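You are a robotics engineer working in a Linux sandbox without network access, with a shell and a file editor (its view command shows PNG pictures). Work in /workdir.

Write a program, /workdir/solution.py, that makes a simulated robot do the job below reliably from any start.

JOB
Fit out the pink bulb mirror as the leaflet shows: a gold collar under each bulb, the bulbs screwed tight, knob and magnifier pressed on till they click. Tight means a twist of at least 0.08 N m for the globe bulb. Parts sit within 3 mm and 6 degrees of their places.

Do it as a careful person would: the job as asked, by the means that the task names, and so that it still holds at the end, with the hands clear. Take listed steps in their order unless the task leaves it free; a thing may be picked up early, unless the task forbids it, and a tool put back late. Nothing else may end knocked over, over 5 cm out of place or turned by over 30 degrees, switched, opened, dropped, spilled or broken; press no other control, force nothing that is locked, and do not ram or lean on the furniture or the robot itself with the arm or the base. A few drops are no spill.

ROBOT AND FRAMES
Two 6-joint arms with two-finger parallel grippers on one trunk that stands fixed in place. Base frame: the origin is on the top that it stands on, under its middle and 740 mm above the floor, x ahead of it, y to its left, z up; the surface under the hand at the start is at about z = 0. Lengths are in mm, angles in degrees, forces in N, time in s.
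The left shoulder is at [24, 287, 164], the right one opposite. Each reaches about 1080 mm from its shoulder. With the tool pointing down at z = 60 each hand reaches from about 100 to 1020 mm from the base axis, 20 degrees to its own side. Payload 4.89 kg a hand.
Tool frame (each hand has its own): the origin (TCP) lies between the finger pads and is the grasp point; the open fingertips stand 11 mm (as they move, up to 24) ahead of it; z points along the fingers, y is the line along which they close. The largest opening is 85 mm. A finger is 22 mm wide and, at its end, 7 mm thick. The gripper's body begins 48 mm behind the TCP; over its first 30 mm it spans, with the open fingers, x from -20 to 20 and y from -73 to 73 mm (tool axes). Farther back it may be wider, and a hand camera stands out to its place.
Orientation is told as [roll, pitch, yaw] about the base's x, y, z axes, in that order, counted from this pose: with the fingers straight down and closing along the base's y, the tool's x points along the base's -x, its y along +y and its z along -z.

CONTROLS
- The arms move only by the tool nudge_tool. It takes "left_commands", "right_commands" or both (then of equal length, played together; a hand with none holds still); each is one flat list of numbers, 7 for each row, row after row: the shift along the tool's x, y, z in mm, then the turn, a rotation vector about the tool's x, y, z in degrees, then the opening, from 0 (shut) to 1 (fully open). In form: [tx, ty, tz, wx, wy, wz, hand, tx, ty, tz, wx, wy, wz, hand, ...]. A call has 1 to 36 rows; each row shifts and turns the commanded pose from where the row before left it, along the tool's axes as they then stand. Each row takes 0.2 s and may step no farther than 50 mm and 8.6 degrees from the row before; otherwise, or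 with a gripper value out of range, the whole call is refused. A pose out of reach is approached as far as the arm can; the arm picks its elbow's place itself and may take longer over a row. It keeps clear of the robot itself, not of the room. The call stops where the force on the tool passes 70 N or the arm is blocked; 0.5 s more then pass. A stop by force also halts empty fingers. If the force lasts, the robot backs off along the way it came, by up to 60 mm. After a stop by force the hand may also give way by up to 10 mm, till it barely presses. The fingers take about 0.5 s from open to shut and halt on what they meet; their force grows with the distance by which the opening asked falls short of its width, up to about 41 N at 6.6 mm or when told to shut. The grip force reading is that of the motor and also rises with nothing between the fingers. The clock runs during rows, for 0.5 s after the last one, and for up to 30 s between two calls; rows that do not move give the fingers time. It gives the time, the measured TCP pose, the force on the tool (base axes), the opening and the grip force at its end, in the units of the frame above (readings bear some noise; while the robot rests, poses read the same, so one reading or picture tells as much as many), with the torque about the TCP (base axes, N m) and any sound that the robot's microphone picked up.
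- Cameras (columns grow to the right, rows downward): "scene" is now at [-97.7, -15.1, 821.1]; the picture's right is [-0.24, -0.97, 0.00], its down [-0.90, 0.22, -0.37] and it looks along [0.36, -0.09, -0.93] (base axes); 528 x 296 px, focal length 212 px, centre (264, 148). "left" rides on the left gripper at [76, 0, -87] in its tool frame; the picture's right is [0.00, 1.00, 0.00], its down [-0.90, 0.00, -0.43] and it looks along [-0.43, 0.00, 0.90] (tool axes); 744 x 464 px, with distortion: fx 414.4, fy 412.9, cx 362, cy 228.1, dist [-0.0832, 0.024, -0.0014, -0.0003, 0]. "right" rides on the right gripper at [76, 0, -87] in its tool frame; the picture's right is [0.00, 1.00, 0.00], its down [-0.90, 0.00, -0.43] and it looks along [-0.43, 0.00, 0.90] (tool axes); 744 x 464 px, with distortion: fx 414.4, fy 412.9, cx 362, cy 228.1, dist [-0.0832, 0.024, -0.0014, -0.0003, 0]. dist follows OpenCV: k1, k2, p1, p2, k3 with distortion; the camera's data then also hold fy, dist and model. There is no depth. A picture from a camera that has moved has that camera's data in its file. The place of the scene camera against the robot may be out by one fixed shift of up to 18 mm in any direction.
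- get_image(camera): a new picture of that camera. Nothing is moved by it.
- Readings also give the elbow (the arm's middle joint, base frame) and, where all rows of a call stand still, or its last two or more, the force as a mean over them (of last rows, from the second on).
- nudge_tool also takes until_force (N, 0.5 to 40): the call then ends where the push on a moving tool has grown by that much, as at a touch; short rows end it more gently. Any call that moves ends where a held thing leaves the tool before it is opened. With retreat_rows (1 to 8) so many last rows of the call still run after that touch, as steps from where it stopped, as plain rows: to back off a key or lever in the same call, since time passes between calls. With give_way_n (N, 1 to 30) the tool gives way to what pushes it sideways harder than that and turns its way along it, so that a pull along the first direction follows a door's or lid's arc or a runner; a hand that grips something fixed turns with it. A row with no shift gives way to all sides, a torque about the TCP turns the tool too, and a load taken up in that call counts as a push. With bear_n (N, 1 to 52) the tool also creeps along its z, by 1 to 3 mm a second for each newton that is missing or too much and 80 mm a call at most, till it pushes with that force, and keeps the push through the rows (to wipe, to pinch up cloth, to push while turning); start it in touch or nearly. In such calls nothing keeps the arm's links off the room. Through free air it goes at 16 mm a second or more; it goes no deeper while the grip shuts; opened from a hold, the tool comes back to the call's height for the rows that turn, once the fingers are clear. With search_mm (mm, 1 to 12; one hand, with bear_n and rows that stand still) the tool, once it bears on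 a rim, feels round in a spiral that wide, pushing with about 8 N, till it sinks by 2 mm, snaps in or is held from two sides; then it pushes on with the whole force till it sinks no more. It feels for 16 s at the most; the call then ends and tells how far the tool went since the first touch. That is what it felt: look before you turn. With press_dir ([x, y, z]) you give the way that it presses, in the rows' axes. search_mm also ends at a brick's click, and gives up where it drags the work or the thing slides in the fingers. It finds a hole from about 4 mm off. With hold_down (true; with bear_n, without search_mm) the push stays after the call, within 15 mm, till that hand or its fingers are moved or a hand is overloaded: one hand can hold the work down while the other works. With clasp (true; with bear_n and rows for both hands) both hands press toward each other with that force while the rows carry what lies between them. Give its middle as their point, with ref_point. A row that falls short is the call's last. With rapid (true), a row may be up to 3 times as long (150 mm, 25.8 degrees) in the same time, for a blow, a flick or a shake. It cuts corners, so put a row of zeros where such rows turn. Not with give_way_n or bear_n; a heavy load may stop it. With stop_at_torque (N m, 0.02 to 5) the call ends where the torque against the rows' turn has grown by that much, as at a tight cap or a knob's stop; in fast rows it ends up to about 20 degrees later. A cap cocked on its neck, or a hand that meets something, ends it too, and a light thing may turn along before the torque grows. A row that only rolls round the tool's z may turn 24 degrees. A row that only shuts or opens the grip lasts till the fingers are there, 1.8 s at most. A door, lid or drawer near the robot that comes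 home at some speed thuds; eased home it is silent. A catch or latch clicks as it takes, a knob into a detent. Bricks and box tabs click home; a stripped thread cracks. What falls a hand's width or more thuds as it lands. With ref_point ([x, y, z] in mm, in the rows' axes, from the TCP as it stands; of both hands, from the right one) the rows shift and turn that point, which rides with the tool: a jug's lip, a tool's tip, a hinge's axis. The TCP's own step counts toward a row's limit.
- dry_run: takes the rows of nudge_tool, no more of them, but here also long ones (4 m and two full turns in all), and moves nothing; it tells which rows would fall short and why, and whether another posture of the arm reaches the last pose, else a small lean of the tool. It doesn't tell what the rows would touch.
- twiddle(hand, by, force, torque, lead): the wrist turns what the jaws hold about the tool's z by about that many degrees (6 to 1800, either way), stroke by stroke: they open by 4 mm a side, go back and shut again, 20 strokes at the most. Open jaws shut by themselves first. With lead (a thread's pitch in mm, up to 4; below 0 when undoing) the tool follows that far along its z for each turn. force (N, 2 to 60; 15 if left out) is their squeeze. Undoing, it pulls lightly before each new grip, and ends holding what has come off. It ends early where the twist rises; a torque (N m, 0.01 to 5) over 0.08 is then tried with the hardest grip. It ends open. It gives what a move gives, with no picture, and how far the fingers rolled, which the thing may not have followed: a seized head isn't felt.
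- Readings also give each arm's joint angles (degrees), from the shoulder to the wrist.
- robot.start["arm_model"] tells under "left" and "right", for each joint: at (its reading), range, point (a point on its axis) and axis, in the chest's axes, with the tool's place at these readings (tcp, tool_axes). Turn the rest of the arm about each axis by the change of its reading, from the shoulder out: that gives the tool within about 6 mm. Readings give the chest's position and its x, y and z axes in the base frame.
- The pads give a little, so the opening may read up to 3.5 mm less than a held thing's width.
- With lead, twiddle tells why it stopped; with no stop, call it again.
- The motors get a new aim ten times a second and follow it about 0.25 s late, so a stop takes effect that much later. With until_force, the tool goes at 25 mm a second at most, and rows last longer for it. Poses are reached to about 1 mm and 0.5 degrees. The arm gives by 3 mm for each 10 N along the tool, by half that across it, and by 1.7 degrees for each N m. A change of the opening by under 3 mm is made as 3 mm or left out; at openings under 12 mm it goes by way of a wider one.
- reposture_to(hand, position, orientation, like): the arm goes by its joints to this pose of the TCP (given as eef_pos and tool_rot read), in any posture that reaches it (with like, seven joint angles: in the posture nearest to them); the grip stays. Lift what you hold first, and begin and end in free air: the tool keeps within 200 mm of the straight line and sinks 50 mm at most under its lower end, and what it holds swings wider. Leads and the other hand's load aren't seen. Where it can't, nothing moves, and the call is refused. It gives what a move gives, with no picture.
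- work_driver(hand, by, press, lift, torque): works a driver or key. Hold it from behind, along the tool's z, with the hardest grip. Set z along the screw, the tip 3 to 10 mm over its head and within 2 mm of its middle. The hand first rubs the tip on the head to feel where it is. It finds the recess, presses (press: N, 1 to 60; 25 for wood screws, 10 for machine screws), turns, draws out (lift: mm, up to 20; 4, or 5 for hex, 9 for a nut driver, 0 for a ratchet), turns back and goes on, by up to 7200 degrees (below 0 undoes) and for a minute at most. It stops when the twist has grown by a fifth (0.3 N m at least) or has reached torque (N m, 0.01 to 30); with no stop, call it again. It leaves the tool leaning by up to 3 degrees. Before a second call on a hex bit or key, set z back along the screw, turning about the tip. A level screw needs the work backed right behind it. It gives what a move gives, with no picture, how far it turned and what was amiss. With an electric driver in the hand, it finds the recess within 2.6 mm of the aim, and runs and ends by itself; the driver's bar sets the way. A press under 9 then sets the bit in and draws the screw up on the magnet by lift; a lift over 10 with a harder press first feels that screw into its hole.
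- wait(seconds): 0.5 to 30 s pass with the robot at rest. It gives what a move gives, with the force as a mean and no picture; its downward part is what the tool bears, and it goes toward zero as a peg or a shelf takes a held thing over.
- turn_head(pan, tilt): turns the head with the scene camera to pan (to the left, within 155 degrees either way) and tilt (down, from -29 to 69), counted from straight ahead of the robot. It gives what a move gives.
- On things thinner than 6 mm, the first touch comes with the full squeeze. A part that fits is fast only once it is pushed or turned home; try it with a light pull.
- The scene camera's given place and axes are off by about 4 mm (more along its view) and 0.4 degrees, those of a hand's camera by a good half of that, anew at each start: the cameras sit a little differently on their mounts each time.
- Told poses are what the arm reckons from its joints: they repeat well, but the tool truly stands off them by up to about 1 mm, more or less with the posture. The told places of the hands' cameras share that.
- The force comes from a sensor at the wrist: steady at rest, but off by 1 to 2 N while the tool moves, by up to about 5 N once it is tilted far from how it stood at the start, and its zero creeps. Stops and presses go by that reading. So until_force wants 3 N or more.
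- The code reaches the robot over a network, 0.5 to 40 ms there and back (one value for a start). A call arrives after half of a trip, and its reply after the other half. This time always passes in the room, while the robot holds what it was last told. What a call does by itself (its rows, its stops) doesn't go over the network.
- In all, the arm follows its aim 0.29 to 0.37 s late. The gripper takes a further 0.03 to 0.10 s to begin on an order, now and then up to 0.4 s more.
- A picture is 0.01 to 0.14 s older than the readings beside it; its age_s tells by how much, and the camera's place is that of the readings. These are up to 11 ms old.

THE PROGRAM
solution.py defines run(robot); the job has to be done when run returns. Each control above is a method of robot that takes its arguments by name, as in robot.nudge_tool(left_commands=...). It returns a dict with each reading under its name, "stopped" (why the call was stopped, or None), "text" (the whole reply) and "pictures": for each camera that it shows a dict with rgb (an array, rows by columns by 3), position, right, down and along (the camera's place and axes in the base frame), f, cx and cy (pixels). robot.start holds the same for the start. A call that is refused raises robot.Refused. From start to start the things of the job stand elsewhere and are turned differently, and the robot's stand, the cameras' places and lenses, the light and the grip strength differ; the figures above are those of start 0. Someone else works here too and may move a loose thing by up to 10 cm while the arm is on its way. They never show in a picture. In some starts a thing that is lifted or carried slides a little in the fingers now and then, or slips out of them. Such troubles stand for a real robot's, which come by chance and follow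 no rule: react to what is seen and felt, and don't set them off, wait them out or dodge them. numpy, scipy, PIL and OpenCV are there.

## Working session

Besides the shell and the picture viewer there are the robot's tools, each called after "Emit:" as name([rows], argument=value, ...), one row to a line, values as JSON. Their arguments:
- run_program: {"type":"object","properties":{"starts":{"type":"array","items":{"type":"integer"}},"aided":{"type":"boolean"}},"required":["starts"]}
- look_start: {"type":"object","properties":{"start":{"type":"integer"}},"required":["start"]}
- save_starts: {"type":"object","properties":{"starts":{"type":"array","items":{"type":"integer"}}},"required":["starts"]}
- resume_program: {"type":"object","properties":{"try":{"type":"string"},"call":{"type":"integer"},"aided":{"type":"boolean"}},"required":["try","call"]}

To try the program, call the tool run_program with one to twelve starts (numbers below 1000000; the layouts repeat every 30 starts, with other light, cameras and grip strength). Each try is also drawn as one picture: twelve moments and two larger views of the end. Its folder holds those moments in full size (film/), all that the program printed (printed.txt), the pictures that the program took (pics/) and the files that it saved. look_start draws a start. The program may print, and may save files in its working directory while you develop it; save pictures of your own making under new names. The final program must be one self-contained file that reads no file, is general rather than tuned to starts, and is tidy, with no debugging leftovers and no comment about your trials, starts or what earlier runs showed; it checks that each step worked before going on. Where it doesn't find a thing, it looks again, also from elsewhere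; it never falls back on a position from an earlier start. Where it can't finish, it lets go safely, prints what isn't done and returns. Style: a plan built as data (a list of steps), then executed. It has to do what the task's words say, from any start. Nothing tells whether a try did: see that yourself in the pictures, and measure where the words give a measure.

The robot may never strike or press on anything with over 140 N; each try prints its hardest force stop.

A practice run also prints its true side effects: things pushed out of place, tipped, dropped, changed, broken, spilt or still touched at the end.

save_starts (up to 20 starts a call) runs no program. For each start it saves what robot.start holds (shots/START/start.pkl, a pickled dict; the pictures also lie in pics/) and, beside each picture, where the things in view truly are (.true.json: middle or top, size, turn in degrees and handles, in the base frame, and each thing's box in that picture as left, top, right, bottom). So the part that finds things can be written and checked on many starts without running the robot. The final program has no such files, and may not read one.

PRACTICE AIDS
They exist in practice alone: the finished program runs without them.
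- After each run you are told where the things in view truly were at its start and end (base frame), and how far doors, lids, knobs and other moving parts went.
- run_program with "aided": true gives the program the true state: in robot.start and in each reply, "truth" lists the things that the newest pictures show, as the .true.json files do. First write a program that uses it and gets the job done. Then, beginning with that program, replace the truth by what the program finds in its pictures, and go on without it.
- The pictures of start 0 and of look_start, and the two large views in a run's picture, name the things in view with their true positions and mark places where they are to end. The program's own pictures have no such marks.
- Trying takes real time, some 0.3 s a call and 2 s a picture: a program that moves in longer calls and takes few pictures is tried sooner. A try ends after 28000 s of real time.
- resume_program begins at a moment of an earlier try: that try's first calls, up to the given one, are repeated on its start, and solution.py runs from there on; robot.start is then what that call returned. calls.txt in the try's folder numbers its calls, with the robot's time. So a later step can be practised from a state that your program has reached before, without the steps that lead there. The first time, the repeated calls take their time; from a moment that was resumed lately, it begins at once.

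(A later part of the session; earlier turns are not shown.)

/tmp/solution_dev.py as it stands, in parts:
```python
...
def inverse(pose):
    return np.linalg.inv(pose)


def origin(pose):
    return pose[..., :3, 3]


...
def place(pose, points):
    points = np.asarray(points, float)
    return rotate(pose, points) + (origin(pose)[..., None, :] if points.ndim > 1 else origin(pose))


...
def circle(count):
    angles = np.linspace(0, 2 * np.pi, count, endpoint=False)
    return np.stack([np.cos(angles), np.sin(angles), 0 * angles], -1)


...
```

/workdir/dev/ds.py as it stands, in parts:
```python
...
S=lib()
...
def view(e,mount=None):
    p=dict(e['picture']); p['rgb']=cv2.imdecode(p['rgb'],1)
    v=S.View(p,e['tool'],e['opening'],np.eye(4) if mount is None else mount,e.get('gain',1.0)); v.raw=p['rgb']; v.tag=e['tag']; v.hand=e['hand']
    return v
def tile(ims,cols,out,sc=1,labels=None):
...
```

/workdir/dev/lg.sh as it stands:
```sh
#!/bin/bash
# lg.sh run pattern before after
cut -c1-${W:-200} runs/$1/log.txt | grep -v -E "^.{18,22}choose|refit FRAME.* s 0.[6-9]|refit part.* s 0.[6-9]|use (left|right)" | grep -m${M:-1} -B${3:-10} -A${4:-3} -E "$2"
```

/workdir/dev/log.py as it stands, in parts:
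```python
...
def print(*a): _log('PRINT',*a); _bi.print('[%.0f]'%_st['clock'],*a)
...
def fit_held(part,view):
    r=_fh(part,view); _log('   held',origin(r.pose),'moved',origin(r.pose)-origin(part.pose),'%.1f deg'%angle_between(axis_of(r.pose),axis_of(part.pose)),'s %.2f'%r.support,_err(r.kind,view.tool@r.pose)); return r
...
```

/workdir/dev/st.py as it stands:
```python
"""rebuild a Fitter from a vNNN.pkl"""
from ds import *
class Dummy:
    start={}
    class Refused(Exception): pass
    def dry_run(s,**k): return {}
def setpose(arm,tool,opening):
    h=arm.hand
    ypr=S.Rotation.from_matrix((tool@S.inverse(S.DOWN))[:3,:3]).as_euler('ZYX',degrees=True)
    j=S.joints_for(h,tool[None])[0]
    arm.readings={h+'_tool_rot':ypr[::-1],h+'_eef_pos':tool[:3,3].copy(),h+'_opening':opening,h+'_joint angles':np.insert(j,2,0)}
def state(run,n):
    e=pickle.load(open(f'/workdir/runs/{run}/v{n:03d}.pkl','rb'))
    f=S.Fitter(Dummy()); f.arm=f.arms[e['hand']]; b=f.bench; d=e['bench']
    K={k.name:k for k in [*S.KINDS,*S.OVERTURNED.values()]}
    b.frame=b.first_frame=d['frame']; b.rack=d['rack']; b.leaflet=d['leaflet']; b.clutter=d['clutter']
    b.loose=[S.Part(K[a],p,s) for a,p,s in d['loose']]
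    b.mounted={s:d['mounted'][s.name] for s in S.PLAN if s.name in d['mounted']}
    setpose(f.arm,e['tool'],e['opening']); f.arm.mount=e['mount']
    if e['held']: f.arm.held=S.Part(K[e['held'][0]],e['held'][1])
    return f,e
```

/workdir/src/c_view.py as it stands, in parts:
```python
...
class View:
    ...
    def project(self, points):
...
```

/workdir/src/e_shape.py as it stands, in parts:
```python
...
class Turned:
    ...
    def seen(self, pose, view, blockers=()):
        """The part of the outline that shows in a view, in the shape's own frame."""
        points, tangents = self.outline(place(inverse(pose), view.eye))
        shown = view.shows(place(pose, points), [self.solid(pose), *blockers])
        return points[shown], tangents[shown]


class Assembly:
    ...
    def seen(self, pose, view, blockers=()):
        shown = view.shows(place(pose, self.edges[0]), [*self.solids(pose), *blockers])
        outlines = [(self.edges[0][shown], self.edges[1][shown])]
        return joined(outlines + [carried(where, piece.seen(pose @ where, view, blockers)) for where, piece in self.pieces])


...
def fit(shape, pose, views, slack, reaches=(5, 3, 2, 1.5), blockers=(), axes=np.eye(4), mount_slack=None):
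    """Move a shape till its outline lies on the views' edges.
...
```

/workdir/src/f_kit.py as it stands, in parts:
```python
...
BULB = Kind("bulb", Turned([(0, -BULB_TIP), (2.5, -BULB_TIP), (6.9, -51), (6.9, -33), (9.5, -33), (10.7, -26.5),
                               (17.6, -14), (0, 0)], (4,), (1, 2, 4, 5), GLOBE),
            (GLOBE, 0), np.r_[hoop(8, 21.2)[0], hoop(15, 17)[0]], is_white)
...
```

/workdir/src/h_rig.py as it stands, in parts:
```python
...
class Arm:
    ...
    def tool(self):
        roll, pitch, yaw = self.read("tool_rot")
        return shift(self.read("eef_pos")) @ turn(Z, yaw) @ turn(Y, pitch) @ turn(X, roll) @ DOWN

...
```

Emit:
run_program(starts=[98,271,290,240,247,205,256,304,286,235,243,228], aided=true)

```text
start 98: the program ran to its end; ended at 1217 s after 501 calls; force stops 0; side effects: none; picture: runs/034_start98/film.png
truly, at the start (base frame, mm): mirror frame middle [223.0, 2.0, 26.0], turned 175.0 degrees; bulb collar middle [235.0, 388.0, 7.0], turned 98.0 degrees; bulb collar middle [578.0, 346.0, 7.0], turned 136.0 degrees; bulb collar middle [73.0, 197.0, 7.0], turned -177.0 degrees; bulb collar middle [400.0, 201.0, 7.0], turned -62.0 degrees; bulb collar middle [173.0, 228.0, 7.0], turned -140.0 degrees; globe bulb middle [109.0, -230.0, 17.0], turned 25.0 degrees; globe bulb middle [303.0, -355.0, 17.0], turned -138.0 degrees; globe bulb middle [198.0, -358.0, 17.0], turned -128.0 degrees; globe bulb middle [344.0, -278.0, 17.0], turned 175.0 degrees; globe bulb middle [461.0, -324.0, 17.0], turned -145.0 degrees; dimmer knob middle [427.0, 386.0, 10.0], turned -105.0 degrees; round magnifier middle [465.0, 295.0, 7.0], turned -104.0 degrees; mirror leaflet middle [574.0, 25.0, 133.0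], turned -90.0 degrees; bulb rack middle [305.0, -220.0, 15.0], turned -90.0 degrees; grommet cover middle [367.0, 475.0, 7.0], turned -90.0 degrees
truly, at the end (base frame, mm): mirror frame middle [240.0, -8.0, 26.0], turned 176.0 degrees; bulb collar middle [360.0, 30.0, 35.0], turned 44.0 degrees; bulb collar middle [234.0, -109.0, 35.0], turned 83.0 degrees; bulb collar middle [126.0, 44.0, 35.0], turned -121.0 degrees; bulb collar middle [118.0, -61.0, 35.0], turned -16.0 degrees; bulb collar middle [354.0, -75.0, 35.0], turned -164.0 degrees; globe bulb middle [234.0, -110.0, 68.0], turned -1.0 degrees; globe bulb middle [125.0, 44.0, 68.0], turned 3.0 degrees; globe bulb middle [118.0, -60.0, 68.0], turned -43.0 degrees; globe bulb middle [354.0, -75.0, 68.0], turned -94.0 degrees; globe bulb middle [360.0, 30.0, 68.0], turned -54.0 degrees; dimmer knob middle [184.0, 100.0, 41.0], turned -168.0 degrees; round magnifier middle [301.0, 91.0, 38.0], turned -126.0 degrees; bulb rack middle [305.0, -220.0, 15.0], turned -90.0 degrees; mirror leaflet middle [574.0, 25.0, 133.0], turned -90.0 degrees
[787] bulb 2: the bulb can't be made out on its site
[1217] The mirror is fitted out.

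start 271: the program ran to its end; ended at 1185 s after 487 calls; force stops 0; side effects: none; picture: runs/034_start271/film.png
truly, at the start (base frame, mm): mirror frame middle [310.0, -13.0, 26.0], turned -88.0 degrees; bulb collar middle [353.0, 199.0, 7.0], turned 116.0 degrees; bulb collar middle [168.0, 208.0, 7.0], turned 67.0 degrees; bulb collar middle [277.0, 245.0, 7.0], turned -95.0 degrees; bulb collar middle [349.0, 302.0, 7.0], turned -87.0 degrees; bulb collar middle [40.0, 236.0, 7.0], turned -130.0 degrees; globe bulb middle [250.0, -392.0, 17.0], turned 160.0 degrees; globe bulb middle [117.0, -268.0, 17.0], turned -84.0 degrees; globe bulb middle [279.0, -224.0, 17.0], turned 14.0 degrees; globe bulb middle [122.0, -63.0, 17.0], turned 99.0 degrees; globe bulb middle [355.0, -372.0, 17.0], turned -84.0 degrees; dimmer knob middle [442.0, 179.0, 10.0], turned -158.0 degrees; round magnifier middle [497.0, 305.0, 7.0], turned -168.0 degrees; mirror leaflet middle [580.0, -6.0, 133.0], turned -90.0 degrees; grommet cover middle [367.0, 425.0, 7.0], turned -90.0 degrees; bulb rack middle [305.0, -270.0, 15.0], turned -90.0 degrees
truly, at the end (base frame, mm): mirror frame middle [309.0, -13.0, 26.0], turned -88.0 degrees; bulb collar middle [411.0, -9.0, 35.0], turned 98.0 degrees; bulb collar middle [269.0, -133.0, 35.0], turned -32.0 degrees; bulb collar middle [373.0, -129.0, 35.0], turned 179.0 degrees; bulb collar middle [365.0, 106.0, 35.0], turned -135.0 degrees; bulb collar middle [261.0, 103.0, 35.0], turned -147.0 degrees; globe bulb middle [268.0, -133.0, 68.0], turned -98.0 degrees; globe bulb middle [411.0, -10.0, 68.0], turned -172.0 degrees; globe bulb middle [260.0, 103.0, 68.0], turned -74.0 degrees; globe bulb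 middle [373.0, -129.0, 68.0], turned 160.0 degrees; globe bulb middle [365.0, 107.0, 68.0], turned 46.0 degrees; dimmer knob middle [207.0, -79.0, 41.0], turned -179.0 degrees; round magnifier middle [205.0, 38.0, 38.0], turned 134.0 degrees; bulb rack middle [305.0, -270.0, 15.0], turned -90.0 degrees; mirror leaflet middle [580.0, -6.0, 133.0], turned -90.0 degrees
[1185] The mirror is fitted out.

start 290: the program ran to its end; ended at 1169 s after 465 calls; force stops 0; side effects: none; picture: runs/034_start290/film.png
truly, at the start (base frame, mm): mirror frame middle [259.0, -7.0, 26.0], turned 179.0 degrees; bulb collar middle [440.0, 317.0, 7.0], turned -60.0 degrees; bulb collar middle [327.0, 220.0, 7.0], turned -110.0 degrees; bulb collar middle [423.0, 221.0, 7.0], turned 174.0 degrees; bulb collar middle [207.0, 177.0, 7.0], turned -81.0 degrees; bulb collar middle [517.0, 254.0, 7.0], turned 125.0 degrees; globe bulb middle [234.0, -348.0, 17.0], turned 88.0 degrees; globe bulb middle [511.0, -317.0, 17.0], turned 74.0 degrees; globe bulb middle [273.0, -189.0, 17.0], turned 0.0 degrees; globe bulb middle [325.0, -403.0, 17.0], turned -100.0 degrees; globe bulb middle [51.0, -98.0, 17.0], turned 75.0 degrees; dimmer knob middle [138.0, 202.0, 10.0], turned 51.0 degrees; round magnifier middle [357.0, 324.0, 7.0], turned 151.0 degrees; mirror leaflet middle [577.0, -55.0, 133.0], turned -92.0 degrees; bulb rack middle [305.0, -270.0, 15.0], turned -90.0 degrees
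truly, at the end (base frame, mm): mirror frame middle [258.0, -7.0, 26.0], turned 178.0 degrees; bulb collar middle [374.0, -71.0, 35.0], turned -82.0 degrees; bulb collar middle [138.0, -64.0, 35.0], turned -163.0 degrees; bulb collar middle [255.0, -109.0, 35.0], turned 153.0 degrees; bulb collar middle [377.0, 34.0, 35.0], turned -73.0 degrees; bulb collar middle [141.0, 41.0, 35.0], turned 103.0 degrees; globe bulb middle [141.0, 41.0, 68.0], turned -71.0 degrees; globe bulb middle [377.0, 34.0, 68.0], turned -86.0 degrees; globe bulb middle [255.0, -109.0, 68.0], turned 9.0 degrees; globe bulb middle [374.0, -71.0, 68.0], turned -71.0 degrees; globe bulb middle [138.0, -64.0, 68.0], turned -7.0 degrees; dimmer knob middle [199.0, 98.0, 41.0], turned 51.0 degrees; round magnifier middle [315.0, 93.0, 38.0], turned 140.0 degrees; bulb rack middle [305.0, -270.0, 15.0], turned -90.0 degrees; mirror leaflet middle [577.0, -55.0, 133.0], turned -92.0 degrees
[1169] The mirror is fitted out.

start 240: the program ran to its end; ended at 413 s after 254 calls; force stops 0; side effects: none; picture: runs/034_start240/film.png
truly, at the start (base frame, mm): mirror frame middle [280.0, -25.0, 26.0], turned -90.0 degrees; bulb collar middle [247.0, 295.0, 7.0], turned -74.0 degrees; bulb collar middle [133.0, 314.0, 7.0], turned 39.0 degrees; bulb collar middle [497.0, 220.0, 7.0], turned 104.0 degrees; bulb collar middle [87.0, 147.0, 7.0], turned -29.0 degrees; bulb collar middle [243.0, 187.0, 7.0], turned -36.0 degrees; globe bulb middle [87.0, -187.0, 17.0], turned 41.0 degrees; globe bulb middle [267.0, -320.0, 17.0], turned -162.0 degrees; globe bulb middle [324.0, -225.0, 17.0], turned -35.0 degrees; globe bulb middle [322.0, -399.0, 17.0], turned 40.0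 degrees; dimmer knob middle [330.0, 266.0, 10.0], turned 37.0 degrees; round magnifier middle [399.0, 226.0, 7.0], turned -79.0 degrees; mirror leaflet middle [562.0, -48.0, 133.0], turned -90.0 degrees
truly, at the end (base frame, mm): mirror frame middle [280.0, -25.0, 26.0], turned -90.0 degrees; bulb collar middle [341.0, -143.0, 35.0], turned 155.0 degrees; bulb collar middle [63.0, 306.0, 7.0], turned 38.0 degrees; bulb collar middle [382.0, -24.0, 35.0], turned 83.0 degrees; bulb collar middle [235.0, -143.0, 35.0], turned -60.0 degrees; bulb collar middle [340.0, 93.0, 35.0], turned -66.0 degrees; globe bulb middle [227.0, -411.0, 17.0], turned -13.0 degrees; globe bulb middle [87.0, -187.0, 17.0], turned 41.0 degrees; globe bulb middle [267.0, -320.0, 17.0], turned -162.0 degrees; globe bulb middle [324.0, -225.0, 17.0], turned -35.0 degrees; globe bulb middle [322.0, -399.0, 17.0], turned 40.0 degrees; dimmer knob middle [330.0, 266.0, 10.0], turned 37.0 degrees; round magnifier middle [399.0, 226.0, 7.0], turned -79.0 degrees; bulb rack middle [305.0, -270.0, 15.0], turned -90.0 degrees; mirror leaflet middle [562.0, -48.0, 133.0], turned -90.0 degrees
[317] collar 5: the collar isn't seen where it was
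[336] collar 5: no collar is found that there is room to take
[348] collar 5: no collar is found that there is room to take
[359] collar 5: no collar is found that there is room to take
[370] collar 5: no collar is found that there is room to take
[381] collar 5: no collar is found that there is room to take
[392] collar 5: no collar is found that there is room to take
[404] collar 5: no collar is found that there is room to take
[408] collar 5: given up
[413] Not done: collar 5, knob, magnifier, bulb 1, bulb 2, bulb 3, bulb 4, bulb 5

start 247: the program ran to its end; ended at 1179 s after 492 calls; force stops 0; side effects: none; picture: runs/034_start247/film.png
truly, at the start (base frame, mm): mirror frame middle [335.0, 19.0, 26.0], turned -89.0 degrees; bulb collar middle [221.0, 381.0, 7.0], turned -70.0 degrees; bulb collar middle [399.0, 358.0, 7.0], turned -23.0 degrees; bulb collar middle [104.0, 209.0, 7.0], turned 78.0 degrees; bulb collar middle [353.0, 250.0, 7.0], turned -147.0 degrees; bulb collar middle [182.0, 268.0, 7.0], turned 91.0 degrees; globe bulb middle [111.0, -140.0, 17.0], turned 179.0 degrees; globe bulb middle [394.0, -362.0, 17.0], turned -10.0 degrees; globe bulb middle [406.0, -172.0, 17.0], turned 88.0 degrees; globe bulb middle [501.0, -324.0, 17.0], turned -140.0 degrees; globe bulb middle [332.0, -294.0, 17.0], turned -150.0 degrees; dimmer knob middle [292.0, 396.0, 10.0], turned 98.0 degrees; round magnifier middle [449.0, 252.0, 7.0], turned -175.0 degrees; mirror leaflet middle [619.0, -1.0, 133.0], turned -89.0 degrees; bulb rack middle [355.0, -220.0, 15.0], turned -90.0 degrees; grommet cover middle [417.0, 475.0, 7.0], turned -90.0 degrees
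truly, at the end (base frame, mm): mirror frame middle [334.0, 18.0, 26.0], turned -89.0 degrees; bulb collar middle [287.0, 135.0, 35.0], turned -109.0 degrees; bulb collar middle [435.0, 19.0, 35.0], turned -91.0 degrees; bulb collar middle [393.0, 137.0, 35.0], turned 98.0 degrees; bulb collar middle [396.0, -99.0, 35.0], turned 133.0 degrees; bulb collar middle [291.0, -101.0, 35.0], turned 62.0 degrees; globe bulb middle [436.0, 20.0, 68.0], turned -170.0 degrees; globe bulb middle [396.0, -99.0, 68.0], turned -92.0 degrees; globe bulb middle [287.0, 135.0, 68.0], turned 177.0 degrees; globe bulb middle [291.0, -101.0, 68.0], turned -30.0 degrees; globe bulb middle [392.0, 137.0, 68.0], turned -95.0 degrees; dimmer knob middle [231.0, -46.0, 41.0], turned 20.0 degrees; round magnifier middle [231.0, 71.0, 38.0], turned 156.0 degrees; bulb rack middle [355.0, -220.0, 15.0], turned -90.0 degrees; mirror leaflet middle [619.0, -1.0, 133.0], turned -89.0 degrees
[1179] The mirror is fitted out.

start 205: the program ran to its end; ended at 1211 s after 495 calls; force stops 0; side effects: none; picture: runs/034_start205/film.png
truly, at the start (base frame, mm): mirror frame middle [300.0, 40.0, 26.0], turned 2.0 degrees; bulb collar middle [311.0, 317.0, 7.0], turned 62.0 degrees; bulb collar middle [231.0, 350.0, 7.0], turned 169.0 degrees; bulb collar middle [168.0, 244.0, 7.0], turned 168.0 degrees; bulb collar middle [275.0, 427.0, 7.0], turned -158.0 degrees; bulb collar middle [373.0, 230.0, 7.0], turned 109.0 degrees; globe bulb middle [457.0, -261.0, 17.0], turned -107.0 degrees; globe bulb middle [373.0, -284.0, 17.0], turned 55.0 degrees; globe bulb middle [-2.0, -148.0, 17.0], turned -96.0 degrees; globe bulb middle [363.0, -170.0, 46.0], turned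 -90.0 degrees; globe bulb middle [220.0, -258.0, 17.0], turned 173.0 degrees; dimmer knob middle [102.0, 249.0, 10.0], turned -159.0 degrees; round magnifier middle [455.0, 340.0, 7.0], turned 26.0 degrees; mirror leaflet middle [580.0, 47.0, 133.0], turned -90.0 degrees; bulb rack middle [305.0, -170.0, 15.0], turned -90.0 degrees; grommet cover middle [367.0, 525.0, 7.0], turned -90.0 degrees
truly, at the end (base frame, mm): mirror frame middle [298.0, 40.0, 26.0], turned 3.0 degrees; bulb collar middle [413.0, 105.0, 35.0], turned 5.0 degrees; bulb collar middle [182.0, -10.0, 35.0], turned 143.0 degrees; bulb collar middle [418.0, 0.0, 35.0], turned 151.0 degrees; bulb collar middle [177.0, 94.0, 35.0], turned 134.0 degrees; bulb collar middle [293.0, 142.0, 35.0], turned 82.0 degrees; globe bulb middle [417.0, 0.0, 68.0], turned -69.0 degrees; globe bulb middle [177.0, 94.0, 68.0], turned -88.0 degrees; globe bulb middle [182.0, -10.0, 68.0], turned -150.0 degrees; globe bulb middle [293.0, 142.0, 68.0], turned -172.0 degrees; globe bulb middle [413.0, 105.0, 68.0], turned -57.0 degrees; dimmer knob middle [364.0, -61.0, 41.0], turned -178.0 degrees; round magnifier middle [247.0, -65.0, 38.0], turned -21.0 degrees; bulb rack middle [305.0, -170.0, 15.0], turned -90.0 degrees; mirror leaflet middle [580.0, 47.0, 133.0], turned -90.0 degrees
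[1211] The mirror is fitted out.

start 256: the program ran to its end; ended at 1204 s after 484 calls; force stops 0; side effects: none; picture: runs/034_start256/film.png
truly, at the start (base frame, mm): mirror frame middle [247.0, -70.0, 26.0], turned 82.0 degrees; bulb collar middle [146.0, 151.0, 7.0], turned -147.0 degrees; bulb collar middle [570.0, 187.0, 7.0], turned 56.0 degrees; bulb collar middle [339.0, 278.0, 7.0], turned -33.0 degrees; bulb collar middle [163.0, 251.0, 7.0], turned 137.0 degrees; bulb collar middle [472.0, 299.0, 7.0], turned -141.0 degrees; globe bulb middle [469.0, -129.0, 17.0], turned -80.0 degrees; globe bulb middle [461.0, -240.0, 17.0], turned -117.0 degrees; globe bulb middle [405.0, -432.0, 17.0], turned 4.0 degrees; globe bulb middle [267.0, -423.0, 17.0], turned -8.0 degrees; dimmer knob middle [462.0, 227.0, 10.0], turned 11.0 degrees; round magnifier middle [273.0, 146.0, 7.0], turned -173.0 degrees; mirror leaflet middle [630.0, -90.0, 133.0], turned -91.0 degrees; bulb rack middle [355.0, -320.0, 15.0], turned -90.0 degrees
truly, at the end (base frame, mm): mirror frame middle [244.0, -70.0, 26.0], turned 82.0 degrees; bulb collar middle [305.0, 40.0, 35.0], turned -145.0 degrees; bulb collar middle [202.0, 55.0, 35.0], turned 29.0 degrees; bulb collar middle [167.0, -178.0, 35.0], turned -49.0 degrees; bulb collar middle [143.0, -55.0, 35.0], turned 170.0 degrees; globe bulb middle [143.0, -56.0, 68.0], turned -47.0 degrees; globe bulb middle [201.0, 55.0, 68.0], turned -86.0 degrees; globe bulb middle [305.0, 40.0, 68.0], turned -46.0 degrees; globe bulb middle [167.0, -178.0, 68.0], turned -22.0 degrees; globe bulb middle [271.0, -193.0, 68.0], turned -70.0 degrees; dimmer knob middle [355.0, -24.0, 41.0], turned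 -17.0 degrees; round magnifier middle [337.0, -139.0, 38.0], turned -151.0 degrees; bulb rack middle [355.0, -320.0, 15.0], turned -90.0 degrees; mirror leaflet middle [630.0, -90.0, 133.0], turned -91.0 degrees
[1204] The mirror is fitted out.

start 304: the program ran to its end; ended at 1255 s after 480 calls; force stops 0; side effects: none; picture: runs/034_start304/film.png
truly, at the start (base frame, mm): mirror frame middle [280.0, -25.0, 26.0], turned -90.0 degrees; bulb collar middle [42.0, 206.0, 7.0], turned -114.0 degrees; bulb collar middle [124.0, 227.0, 7.0], turned 48.0 degrees; bulb collar middle [231.0, 316.0, 7.0], turned -92.0 degrees; bulb collar middle [231.0, 191.0, 7.0], turned -51.0 degrees; bulb collar middle [396.0, 196.0, 7.0], turned 169.0 degrees; globe bulb middle [109.0, -260.0, 17.0], turned -154.0 degrees; globe bulb middle [510.0, -343.0, 17.0], turned -47.0 degrees; globe bulb middle [94.0, -79.0, 17.0], turned -31.0 degrees; globe bulb middle [285.0, -370.0, 17.0], turned -166.0 degrees; dimmer knob middle [455.0, 283.0, 10.0], turned 102.0 degrees; round magnifier middle [319.0, 192.0, 7.0], turned 175.0 degrees; mirror leaflet middle [557.0, -1.0, 133.0], turned -88.0 degrees; grommet cover middle [367.0, 425.0, 7.0], turned -90.0 degrees
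truly, at the end (base frame, mm): mirror frame middle [279.0, -26.0, 26.0], turned -90.0 degrees; bulb collar middle [340.0, -144.0, 35.0], turned -113.0 degrees; bulb collar middle [339.0, 93.0, 35.0], turned 48.0 degrees; bulb collar middle [234.0, 93.0, 35.0], turned -91.0 degrees; bulb collar middle [234.0, -144.0, 35.0], turned -46.0 degrees; bulb collar middle [381.0, -25.0, 35.0], turned 129.0 degrees; globe bulb middle [381.0, -25.0, 68.0], turned 6.0 degrees; globe bulb middle [339.0, 93.0, 68.0], turned -26.0 degrees; globe bulb middle [339.0, -143.0, 68.0], turned -69.0 degrees; globe bulb middle [234.0, -144.0, 68.0], turned -56.0 degrees; globe bulb middle [234.0, 92.0, 68.0], turned -77.0 degrees; dimmer knob middle [175.0, -88.0, 41.0], turned 22.0 degrees; round magnifier middle [177.0, 29.0, 38.0], turned 145.0 degrees; bulb rack middle [305.0, -270.0, 15.0], turned -90.0 degrees; mirror leaflet middle [557.0, -1.0, 133.0], turned -88.0 degrees
[1255] The mirror is fitted out.

start 286: the program ran to its end; ended at 854 s after 426 calls; force stops 0; side effects: none; picture: runs/034_start286/film.png
truly, at the start (base frame, mm): mirror frame middle [247.0, -70.0, 26.0], turned 82.0 degrees; bulb collar middle [146.0, 151.0, 7.0], turned -147.0 degrees; bulb collar middle [570.0, 187.0, 7.0], turned 56.0 degrees; bulb collar middle [339.0, 278.0, 7.0], turned -33.0 degrees; bulb collar middle [163.0, 251.0, 7.0], turned 137.0 degrees; bulb collar middle [472.0, 299.0, 7.0], turned -141.0 degrees; globe bulb middle [469.0, -129.0, 17.0], turned -80.0 degrees; globe bulb middle [461.0, -240.0, 17.0], turned -117.0 degrees; globe bulb middle [405.0, -432.0, 17.0], turned 4.0 degrees; dimmer knob middle [462.0, 227.0, 10.0], turned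 11.0 degrees; round magnifier middle [273.0, 146.0, 7.0], turned -173.0 degrees; mirror leaflet middle [630.0, -90.0, 133.0], turned -91.0 degrees; bulb rack middle [355.0, -320.0, 15.0], turned -90.0 degrees
truly, at the end (base frame, mm): mirror frame middle [246.0, -70.0, 26.0], turned 82.0 degrees; bulb collar middle [202.0, 55.0, 35.0], turned -172.0 degrees; bulb collar middle [306.0, 41.0, 35.0], turned 38.0 degrees; bulb collar middle [172.0, -179.0, 35.0], turned -130.0 degrees; bulb collar middle [275.0, -193.0, 35.0], turned 148.0 degrees; bulb collar middle [145.0, -56.0, 35.0], turned 139.0 degrees; globe bulb middle [145.0, -57.0, 68.0], turned -44.0 degrees; globe bulb middle [469.0, -129.0, 17.0], turned -80.0 degrees; globe bulb middle [202.0, 55.0, 68.0], turned -28.0 degrees; globe bulb middle [177.0, -181.0, 77.0], turned -20.0 degrees; globe bulb middle [267.0, -423.0, 17.0], turned -8.0 degrees; dimmer knob middle [357.0, -22.0, 41.0], turned -16.0 degrees; round magnifier middle [340.0, -138.0, 38.0], turned -151.0 degrees; bulb rack middle [355.0, -320.0, 15.0], turned -90.0 degrees; mirror leaflet middle [630.0, -90.0, 133.0], turned -91.0 degrees
[796] bulb 3: the bulb can't be made out on its site
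[802] bulb 3: the bulb can't be made out on its site
[809] bulb 3: the bulb can't be made out on its site
[816] bulb 3: the bulb can't be made out on its site
[822] bulb 3: the bulb can't be made out on its site
[830] bulb 3: the bulb can't be made out on its site
[840] bulb 3: the bulb can't be made out on its site
[846] bulb 3: the bulb isn't on its site
[850] bulb 3: given up
[854] Not done: bulb 3, bulb 4, bulb 5

start 235: the program ran to its end; ended at 1233 s after 502 calls; force stops 0; side effects: none; picture: runs/034_start235/film.png
truly, at the start (base frame, mm): mirror frame middle [300.0, 40.0, 26.0], turned 2.0 degrees; bulb collar middle [311.0, 317.0, 7.0], turned 62.0 degrees; bulb collar middle [231.0, 350.0, 7.0], turned 169.0 degrees; bulb collar middle [168.0, 244.0, 7.0], turned 168.0 degrees; bulb collar middle [275.0, 427.0, 7.0], turned -158.0 degrees; bulb collar middle [373.0, 230.0, 7.0], turned 109.0 degrees; globe bulb middle [457.0, -261.0, 17.0], turned -107.0 degrees; globe bulb middle [373.0, -284.0, 17.0], turned 55.0 degrees; globe bulb middle [-2.0, -148.0, 17.0], turned -96.0 degrees; globe bulb middle [363.0, -170.0, 46.0], turned -90.0 degrees; globe bulb middle [220.0, -258.0, 17.0], turned 173.0 degrees; dimmer knob middle [102.0, 249.0, 10.0], turned -159.0 degrees; round magnifier middle [455.0, 340.0, 7.0], turned 26.0 degrees; mirror leaflet middle [580.0, 47.0, 133.0], turned -90.0 degrees; bulb rack middle [305.0, -170.0, 15.0], turned -90.0 degrees; grommet cover middle [367.0, 525.0, 7.0], turned -90.0 degrees
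truly, at the end (base frame, mm): mirror frame middle [298.0, 40.0, 26.0], turned 3.0 degrees; bulb collar middle [413.0, 105.0, 35.0], turned 5.0 degrees; bulb collar middle [182.0, -11.0, 35.0], turned 143.0 degrees; bulb collar middle [418.0, 0.0, 35.0], turned 151.0 degrees; bulb collar middle [177.0, 94.0, 35.0], turned 134.0 degrees; bulb collar middle [294.0, 142.0, 35.0], turned 81.0 degrees; globe bulb middle [177.0, 94.0, 68.0], turned -38.0 degrees; globe bulb middle [182.0, -11.0, 68.0], turned -92.0 degrees; globe bulb middle [418.0, 0.0, 68.0], turned -159.0 degrees; globe bulb middle [293.0, 141.0, 68.0], turned -37.0 degrees; globe bulb middle [413.0, 105.0, 68.0], turned -64.0 degrees; dimmer knob middle [365.0, -61.0, 41.0], turned -178.0 degrees; round magnifier middle [248.0, -65.0, 38.0], turned -31.0 degrees; bulb rack middle [305.0, -170.0, 15.0], turned -90.0 degrees; mirror leaflet middle [580.0, 47.0, 133.0], turned -90.0 degrees
[1233] The mirror is fitted out.

start 243: the program ran to its end; ended at 1255 s after 479 calls; force stops 0; side effects: none; picture: runs/034_start243/film.png
truly, at the start (base frame, mm): mirror frame middle [304.0, 49.0, 26.0], turned -90.0 degrees; bulb collar middle [58.0, 263.0, 7.0], turned 35.0 degrees; bulb collar middle [482.0, 336.0, 7.0], turned 73.0 degrees; bulb collar middle [257.0, 291.0, 7.0], turned -44.0 degrees; bulb collar middle [351.0, 323.0, 7.0], turned -7.0 degrees; globe bulb middle [548.0, -227.0, 17.0], turned 37.0 degrees; globe bulb middle [292.0, -262.0, 17.0], turned -63.0 degrees; globe bulb middle [83.0, -253.0, 17.0], turned 151.0 degrees; globe bulb middle [120.0, 72.0, 17.0], turned 71.0 degrees; globe bulb middle [398.0, -231.0, 17.0], turned 152.0 degrees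; dimmer knob middle [371.0, 414.0, 10.0], turned -54.0 degrees; mirror leaflet middle [574.0, 75.0, 133.0], turned -90.0 degrees; bulb rack middle [305.0, -170.0, 15.0], turned -90.0 degrees; hardware leaflet middle [556.0, 830.0, 133.0], turned -90.0 degrees
truly, at the end (base frame, mm): mirror frame middle [301.0, 49.0, 26.0], turned -90.0 degrees; bulb collar middle [257.0, 167.0, 35.0], turned 24.0 degrees; bulb collar middle [255.0, -69.0, 35.0], turned -104.0 degrees; bulb collar middle [403.0, 48.0, 35.0], turned 6.0 degrees; bulb collar middle [362.0, 167.0, 35.0], turned -94.0 degrees; bulb collar middle [360.0, -69.0, 35.0], turned -97.0 degrees; globe bulb middle [403.0, 49.0, 68.0], turned -137.0 degrees; globe bulb middle [361.0, 167.0, 68.0], turned -119.0 degrees; globe bulb middle [255.0, -68.0, 68.0], turned -74.0 degrees; globe bulb middle [256.0, 168.0, 68.0], turned 73.0 degrees; globe bulb middle [360.0, -69.0, 68.0], turned -90.0 degrees; dimmer knob middle [196.0, -12.0, 41.0], turned -125.0 degrees; round magnifier middle [199.0, 105.0, 38.0], turned 148.0 degrees; mirror leaflet middle [574.0, 75.0, 133.0], turned -90.0 degrees
truly, parts that move: returns carton left bottom flap turns from 90 (shut) to 0 (open) degrees: 0 at the start, 0 to 0 on the way, 0 at the end; returns carton front bottom flap turns from 90 (shut) to 0 (open) degrees: 0 at the start, 0 to 0 on the way, 0 at the end
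[1254] The mirror is fitted out.

start 228: the program ran to its end; ended at 1311 s after 523 calls; force stops 0; side effects: none; picture: runs/034_start228/film.png
truly, at the start (base frame, mm): mirror frame middle [334.0, 17.0, 26.0], turned -92.0 degrees; bulb collar middle [327.0, 252.0, 7.0], turned -166.0 degrees; bulb collar middle [328.0, 373.0, 7.0], turned -31.0 degrees; bulb collar middle [252.0, 278.0, 7.0], turned 66.0 degrees; bulb collar middle [469.0, 378.0, 7.0], turned 109.0 degrees; bulb collar middle [400.0, 221.0, 7.0], turned 95.0 degrees; globe bulb middle [123.0, -50.0, 17.0], turned -147.0 degrees; globe bulb middle [447.0, -163.0, 31.0], turned -49.0 degrees; globe bulb middle [138.0, -138.0, 17.0], turned 132.0 degrees; globe bulb middle [166.0, -283.0, 17.0], turned -2.0 degrees; globe bulb middle [485.0, -361.0, 17.0], turned -52.0 degrees; dimmer knob middle [566.0, 299.0, 10.0], turned -161.0 degrees; round magnifier middle [476.0, 274.0, 7.0], turned -92.0 degrees; mirror leaflet middle [624.0, 25.0, 133.0], turned -90.0 degrees; bulb rack middle [355.0, -220.0, 15.0], turned -90.0 degrees; grommet cover middle [417.0, 475.0, 7.0], turned -90.0 degrees
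truly, at the end (base frame, mm): mirror frame middle [332.0, 16.0, 26.0], turned -92.0 degrees; bulb collar middle [395.0, 133.0, 35.0], turned 162.0 degrees; bulb collar middle [284.0, -100.0, 35.0], turned -52.0 degrees; bulb collar middle [290.0, 136.0, 35.0], turned 44.0 degrees; bulb collar middle [434.0, 14.0, 35.0], turned 48.0 degrees; bulb collar middle [389.0, -103.0, 35.0], turned 32.0 degrees; globe bulb middle [389.0, -103.0, 68.0], turned 157.0 degrees; globe bulb middle [434.0, 13.0, 68.0], turned -69.0 degrees; globe bulb middle [395.0, 133.0, 68.0], turned -82.0 degrees; globe bulb middle [290.0, 135.0, 68.0], turned 50.0 degrees; globe bulb middle [284.0, -101.0, 68.0], turned -81.0 degrees; dimmer knob middle [226.0, -43.0, 41.0], turned 147.0 degrees; round magnifier middle [231.0, 74.0, 38.0], turned -144.0 degrees; mirror leaflet middle [624.0, 25.0, 133.0], turned -90.0 degrees; grommet cover middle [417.0, 475.0, 7.0], turned -90.0 degrees
[1311] The mirror is fitted out.
```

```bash
cd /workdir; W=230 dev/lg.sh 034_start286 "PRINT bulb 3" 26 14; echo; W=230 dev/lg.sh 034_start98 "PRINT bulb 2" 10 8
```

```text
[ 332  647.0 p66]    held [ 0.2  1.5 11. ] moved [ 0.6  0.4 -0.3] 0.8 deg s 0.75 err [-0.3 -2.1 -0.5] tilt 1/1
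[ 333  648.2 p66]    nudge_tool right {'until_force': 10} [209.7, 46.8, 131.6] F [-2.1, 1.2, 1.1] op 44.6  
[ 334  649.5 p66]    nudge_tool right {'until_force': 10} [209.5, 46.6, 119.2] F [-2.3, 1.6, 1.7] op 44.6  
[ 335  652.4 p66]    nudge_tool right {'until_force': 5} [209.3, 47.1, 99.6] F [-2.2, 1.4, 2.3] op 44.6 stopped in row 12 (right hand): the force on the t 
[ 341  660.0 p67] confirm bulb 2 v67 99.5
[ 341  660.0 p67]  -> confirm  h 93.6 err [-0.3 -1.3  0.1] tilt 0/0 cpu 0.1
[ 343  662.4 p67]    nudge_tool right {'until_force': 10} [202.9, 53.3, 136.3] F [0.2, -0.1, 0.4] op 61.2  
[ 344  666.8 p67]    nudge_tool right {'until_force': 5} [202.6, 53.7, 102.4] F [-0.1, -0.1, 0.5] op 61.2  
[ 345  742.2 p67]    twiddle right {'by': 1500, 'force': 15, 'torque': 0.2, 'lead': 2.8} [202.0, 54.9, 96.9] F [0.1, -0.3, -0.4] op 64.4 the twist at the wrist rose to the torque asked fo {'fingers rolled': 1083.0, 'strokes': 8}
[ 350  746.9 p68] confirm bulb 2 v68 87.5
[ 350  746.9 p68]  -> confirm  h 85.8 err [-0.5 -1.8  1.3] tilt 0/0 cpu 0.1
[ 350  746.9 p68] inspect bulb@[ 392. -442.   23.]/0.79
[ 356  756.5 p70]  -> inspect bulb@[ 392. -443.   22.]/0.79 err [-0.3 -1.5  0.1] tilt 71/72 cpu 1.0
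[ 356  756.5 p70] take bulb@[ 392. -443.   22.]/0.79 (by_the_globe 7 4)
[ 361  762.9 p71]    nudge_tool right {'until_force': 10} [390.0, -446.2, 62.6] F [-0.1, 1.6, 1.0] op 59.0  
[ 362  763.9 p71]    nudge_tool right {'until_force': 10} [391.2, -445.3, 61.2] F [-0.3, 2.0, 1.0] op 59.0  
[ 363  764.9 p71]    nudge_tool right {'until_force': 10} [390.0, -446.1, 61.3] F [0.0, 1.9, 0.5] op 59.0  
[ 364  768.7 p71]    nudge_tool right {'until_force': 5} [390.4, -446.3, 31.9] F [0.1, 2.0, 1.2] op 59.0  
[ 366  771.2 p71]  -> take  op 44.3 axis [-7.9 -0.  -6.2] cpu 0.3
[ 366  771.2 p71] set_on bulb 3
[ 370  781.6 p72]    held [-1.   2.  19.6] moved [-0.5  2.4  9.2] 5.1 deg s 0.66 err [-7.2  0.2 -3.1] tilt 5/1
[ 371  783.8 p72]    nudge_tool right {'until_force': 10} [187.3, -184.4, 134.5] F [-1.8, -1.4, 0.3] op 44.3  
[ 372  785.1 p72]    nudge_tool right {'until_force': 10} [187.3, -184.3, 121.8] F [-2.3, -1.7, 1.2] op 44.3  
[ 373  788.3 p72]    nudge_tool right {'until_force': 5} [187.2, -184.9, 100.5] F [-2.9, -1.7, 1.7] op 44.3 stopped in row 13 (right hand): the force on the t 
[ 379  795.8 p73] confirm bulb 3 v73 99.5
[ 379  795.8 p73]      refit part [ 0.2 -0.1 -1.4] s 0.17
[ 379  795.8 p73] PRINT bulb 3: the bulb can't be made out on its site
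[ 379  795.8 p73] back_off
[ 385  802.5 p74] confirm bulb 3 v74 99.5
[ 385  802.5 p74]      refit part [-0.   0.1 -0.3] s 0.16
[ 385  802.5 p74] PRINT bulb 3: the bulb can't be made out on its site
[ 385  802.5 p74] back_off
[ 391  809.2 p75] confirm bulb 3 v75 99.5
[ 391  809.2 p75]      refit part [-0.   0.1  0.2] s 0.06
[ 391  809.2 p75] PRINT bulb 3: the bulb can't be made out on its site
[ 391  809.2 p75] back_off
[ 397  816.0 p76] confirm bulb 3 v76 99.5
[ 397  816.0 p76]      refit part [-0.2  0.   0.3] s 0.15
[ 397  816.0 p76] PRINT bulb 3: the bulb can't be made out on its site
[ 397  816.0 p76] back_off
[ 403  822.0 p77] confirm bulb 3 v77 99.5

[ 356  690.7 p69]    nudge_tool right {'until_force': 10} [121.9, -62.5, 131.6] F [-0.1, -0.6, -0.8] op 44.1  
[ 357  692.0 p69]    nudge_tool right {'until_force': 10} [122.1, -62.4, 119.9] F [-0.7, -0.8, -0.8] op 44.1  
[ 358  694.7 p69]    nudge_tool right {'until_force': 5} [122.6, -62.7, 100.9] F [-0.4, -1.2, -0.2] op 44.1 stopped in row 11 (right hand): the force on the t 
[ 364  701.5 p70] confirm bulb 2 v70 99.5
[ 364  701.5 p70]  -> confirm  h 93.8 err [-1.5 -0.6  0.3] tilt 0/0 cpu 0.1
[ 366  704.0 p70]    nudge_tool right {'until_force': 10} [118.6, -58.5, 137.0] F [0.2, 0.1, 0.4] op 61.2  
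[ 367  708.4 p70]    nudge_tool right {'until_force': 5} [118.0, -58.1, 101.1] F [0.4, 0.6, 0.0] op 61.2  
[ 368  782.5 p70]    twiddle right {'by': 1500, 'force': 15, 'torque': 0.2, 'lead': 2.8} [119.2, -58.5, 95.5] F [-0.3, 0.1, -0.1] op 64.4 the twist at the wrist rose to the torque asked fo {'fingers rolled': 1069.0, 'strokes': 8}
[ 373  787.1 p71] confirm bulb 2 v71 87.5
[ 373  787.1 p71]      refit part [ 0.3 -0.4 -8.1] s 0.52
[ 373  787.1 p71] PRINT bulb 2: the bulb can't be made out on its site
[ 373  787.1 p71] back_off
[ 377  792.7 p72] confirm bulb 2 v72 99.5
[ 377  792.7 p72]  -> confirm  h 85.4 err [ 0.1 -0.1  0.9] tilt 0/0 cpu 0.1
[ 379  795.5 p72]    nudge_tool right {'until_force': 10} [118.9, -59.7, 128.3] F [-0.8, 0.4, -0.2] op 61.2  
[ 380  799.9 p72]    nudge_tool right {'until_force': 5} [119.3, -58.8, 93.9] F [-0.2, -0.3, -0.3] op 61.2  
[ 381  811.9 p72]    twiddle right {'by': 1500, 'force': 15, 'torque': 0.2, 'lead': 2.8} [118.6, -58.8, 94.5] F [-0.1, 0.4, -0.8] op 64.4 the twist at the wrist rose to the torque asked fo {'fingers rolled': 1.0, 'strokes': 2}
[ 386  816.5 p73] confirm bulb 2 v73 87.5
[ 386  816.5 p73]  -> confirm  h 85.5 err [ 0.  -0.4  1. ] tilt 0/0 cpu 2.2
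```

```bash
cd /workdir/dev && cat v1.py | head -40; cat > c6.py <<'P'
from st import *
run='034_start286'
f,e=state(run,72); v=view(e,e['mount'])
def draw(v,shape,pose,col,im,sc):
    o=shape.seen(pose,v); px=v.project(S.place(pose,o[0]))
    for p in px: cv2.circle(im,tuple(((p+0.5)*sc).round().astype(int)),1,col,-1)
sc=2
im=cv2.resize(v.raw,None,fx=sc,fy=sc,interpolation=cv2.INTER_CUBIC)
h=S.fit_held(f.arm.held,v)
draw(v,S.BULB.shape,v.tool@f.arm.held.pose,(0,255,0),im,sc); draw(v,S.BULB.shape,v.tool@h.pose,(255,0,0),im,sc)
print(h.support, S.origin(h.pose),S.origin(f.arm.held.pose))
r=S.fit(S.BULB.shape,v.tool@f.arm.held.pose,[v],(2,1.5,2,4,4,4),(7,4,2.5,1.5),axes=v.tool); print(r.support,S.origin(S.inverse(v.tool)@r.pose))
ims=[im[250:928,400:1100],cv2.resize(v.raw,None,fx=sc,fy=sc,interpolation=cv2.INTER_CUBIC)[250:928,400:1100]]
for n in (73,76):
    _,e=state(run,n); ims.append(cv2.resize(view(e).raw,None,fx=sc,fy=sc,interpolation=cv2.INTER_CUBIC)[150:828,400:1100])
tile(ims,2,'/workdir/view/a.png')
P
python3 c6.py
```

```text
from ds import *
import time
def truth_pose(d,name):
    t=[t for t in d['truth'] if t['name']==name][0]
    return S.shift([*t['centre'][:2],0])@S.turn(S.Z,t['yaw'])
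def draw(v,shape,pose,im=None,sc=1,col=(0,255,0),blockers=()):
    if im is None:
        im=v.raw.copy(); im[v.clear==0]=im[v.clear==0]//2+np.uint8([0,0,100]); im=cv2.resize(im,None,fx=sc,fy=sc,interpolation=cv2.INTER_CUBIC)
    p,_=shape.seen(pose,v,blockers)
    if len(p):
        for q in v.project(S.place(pose,p)): cv2.circle(im,(int((q[0]+.5)*sc),int((q[1]+.5)*sc)),1 if sc>1 else 0,col,-1)
    return im
if __name__=='__main__':
  mounts={}
  for s in STARTS:
    d=load(s); F=truth_pose(d,'mirror frame')
    for h in('right','left'):
        vs=[view(e) for e in d['data'] if e['hand']==h and e['tag'] in('frame','survey0')]
        t=time.time()
        f=S.fit(S.FRAME,F,vs,(5,5,0,0,0,3),(10,8,6,4,3,2,1.5,1.5),mount_slack=(5,5,5,.5,.5,.5))
        m=S.inverse(vs[0].told)@vs[0].camera; mounts[s,h]=m
        print(s,h,S.origin(f.pose)[:2]-S.origin(F)[:2],'%.2f'%S.turn_vector(S.inverse(F)@f.pose)[2],'sup %.2f'%f.support,S.origin(m),S.turn_vector(m),'%.1fs'%(time.time()-t))
        mounts[s,h,'frame']=f.pose
        if s==0 and h=='left': tile([draw(v,S.FRAME,f.pose,sc=2) for v in vs[1:3]],1,'view/a.png')
  pickle.dump(mounts,open('dev/mounts.pkl','wb'))
0.6559324071139722 [-1.02  1.96 19.56] [-0.55 -0.48 10.33]
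0.25242723062127775 [-0.01  0.24 11.04]
```

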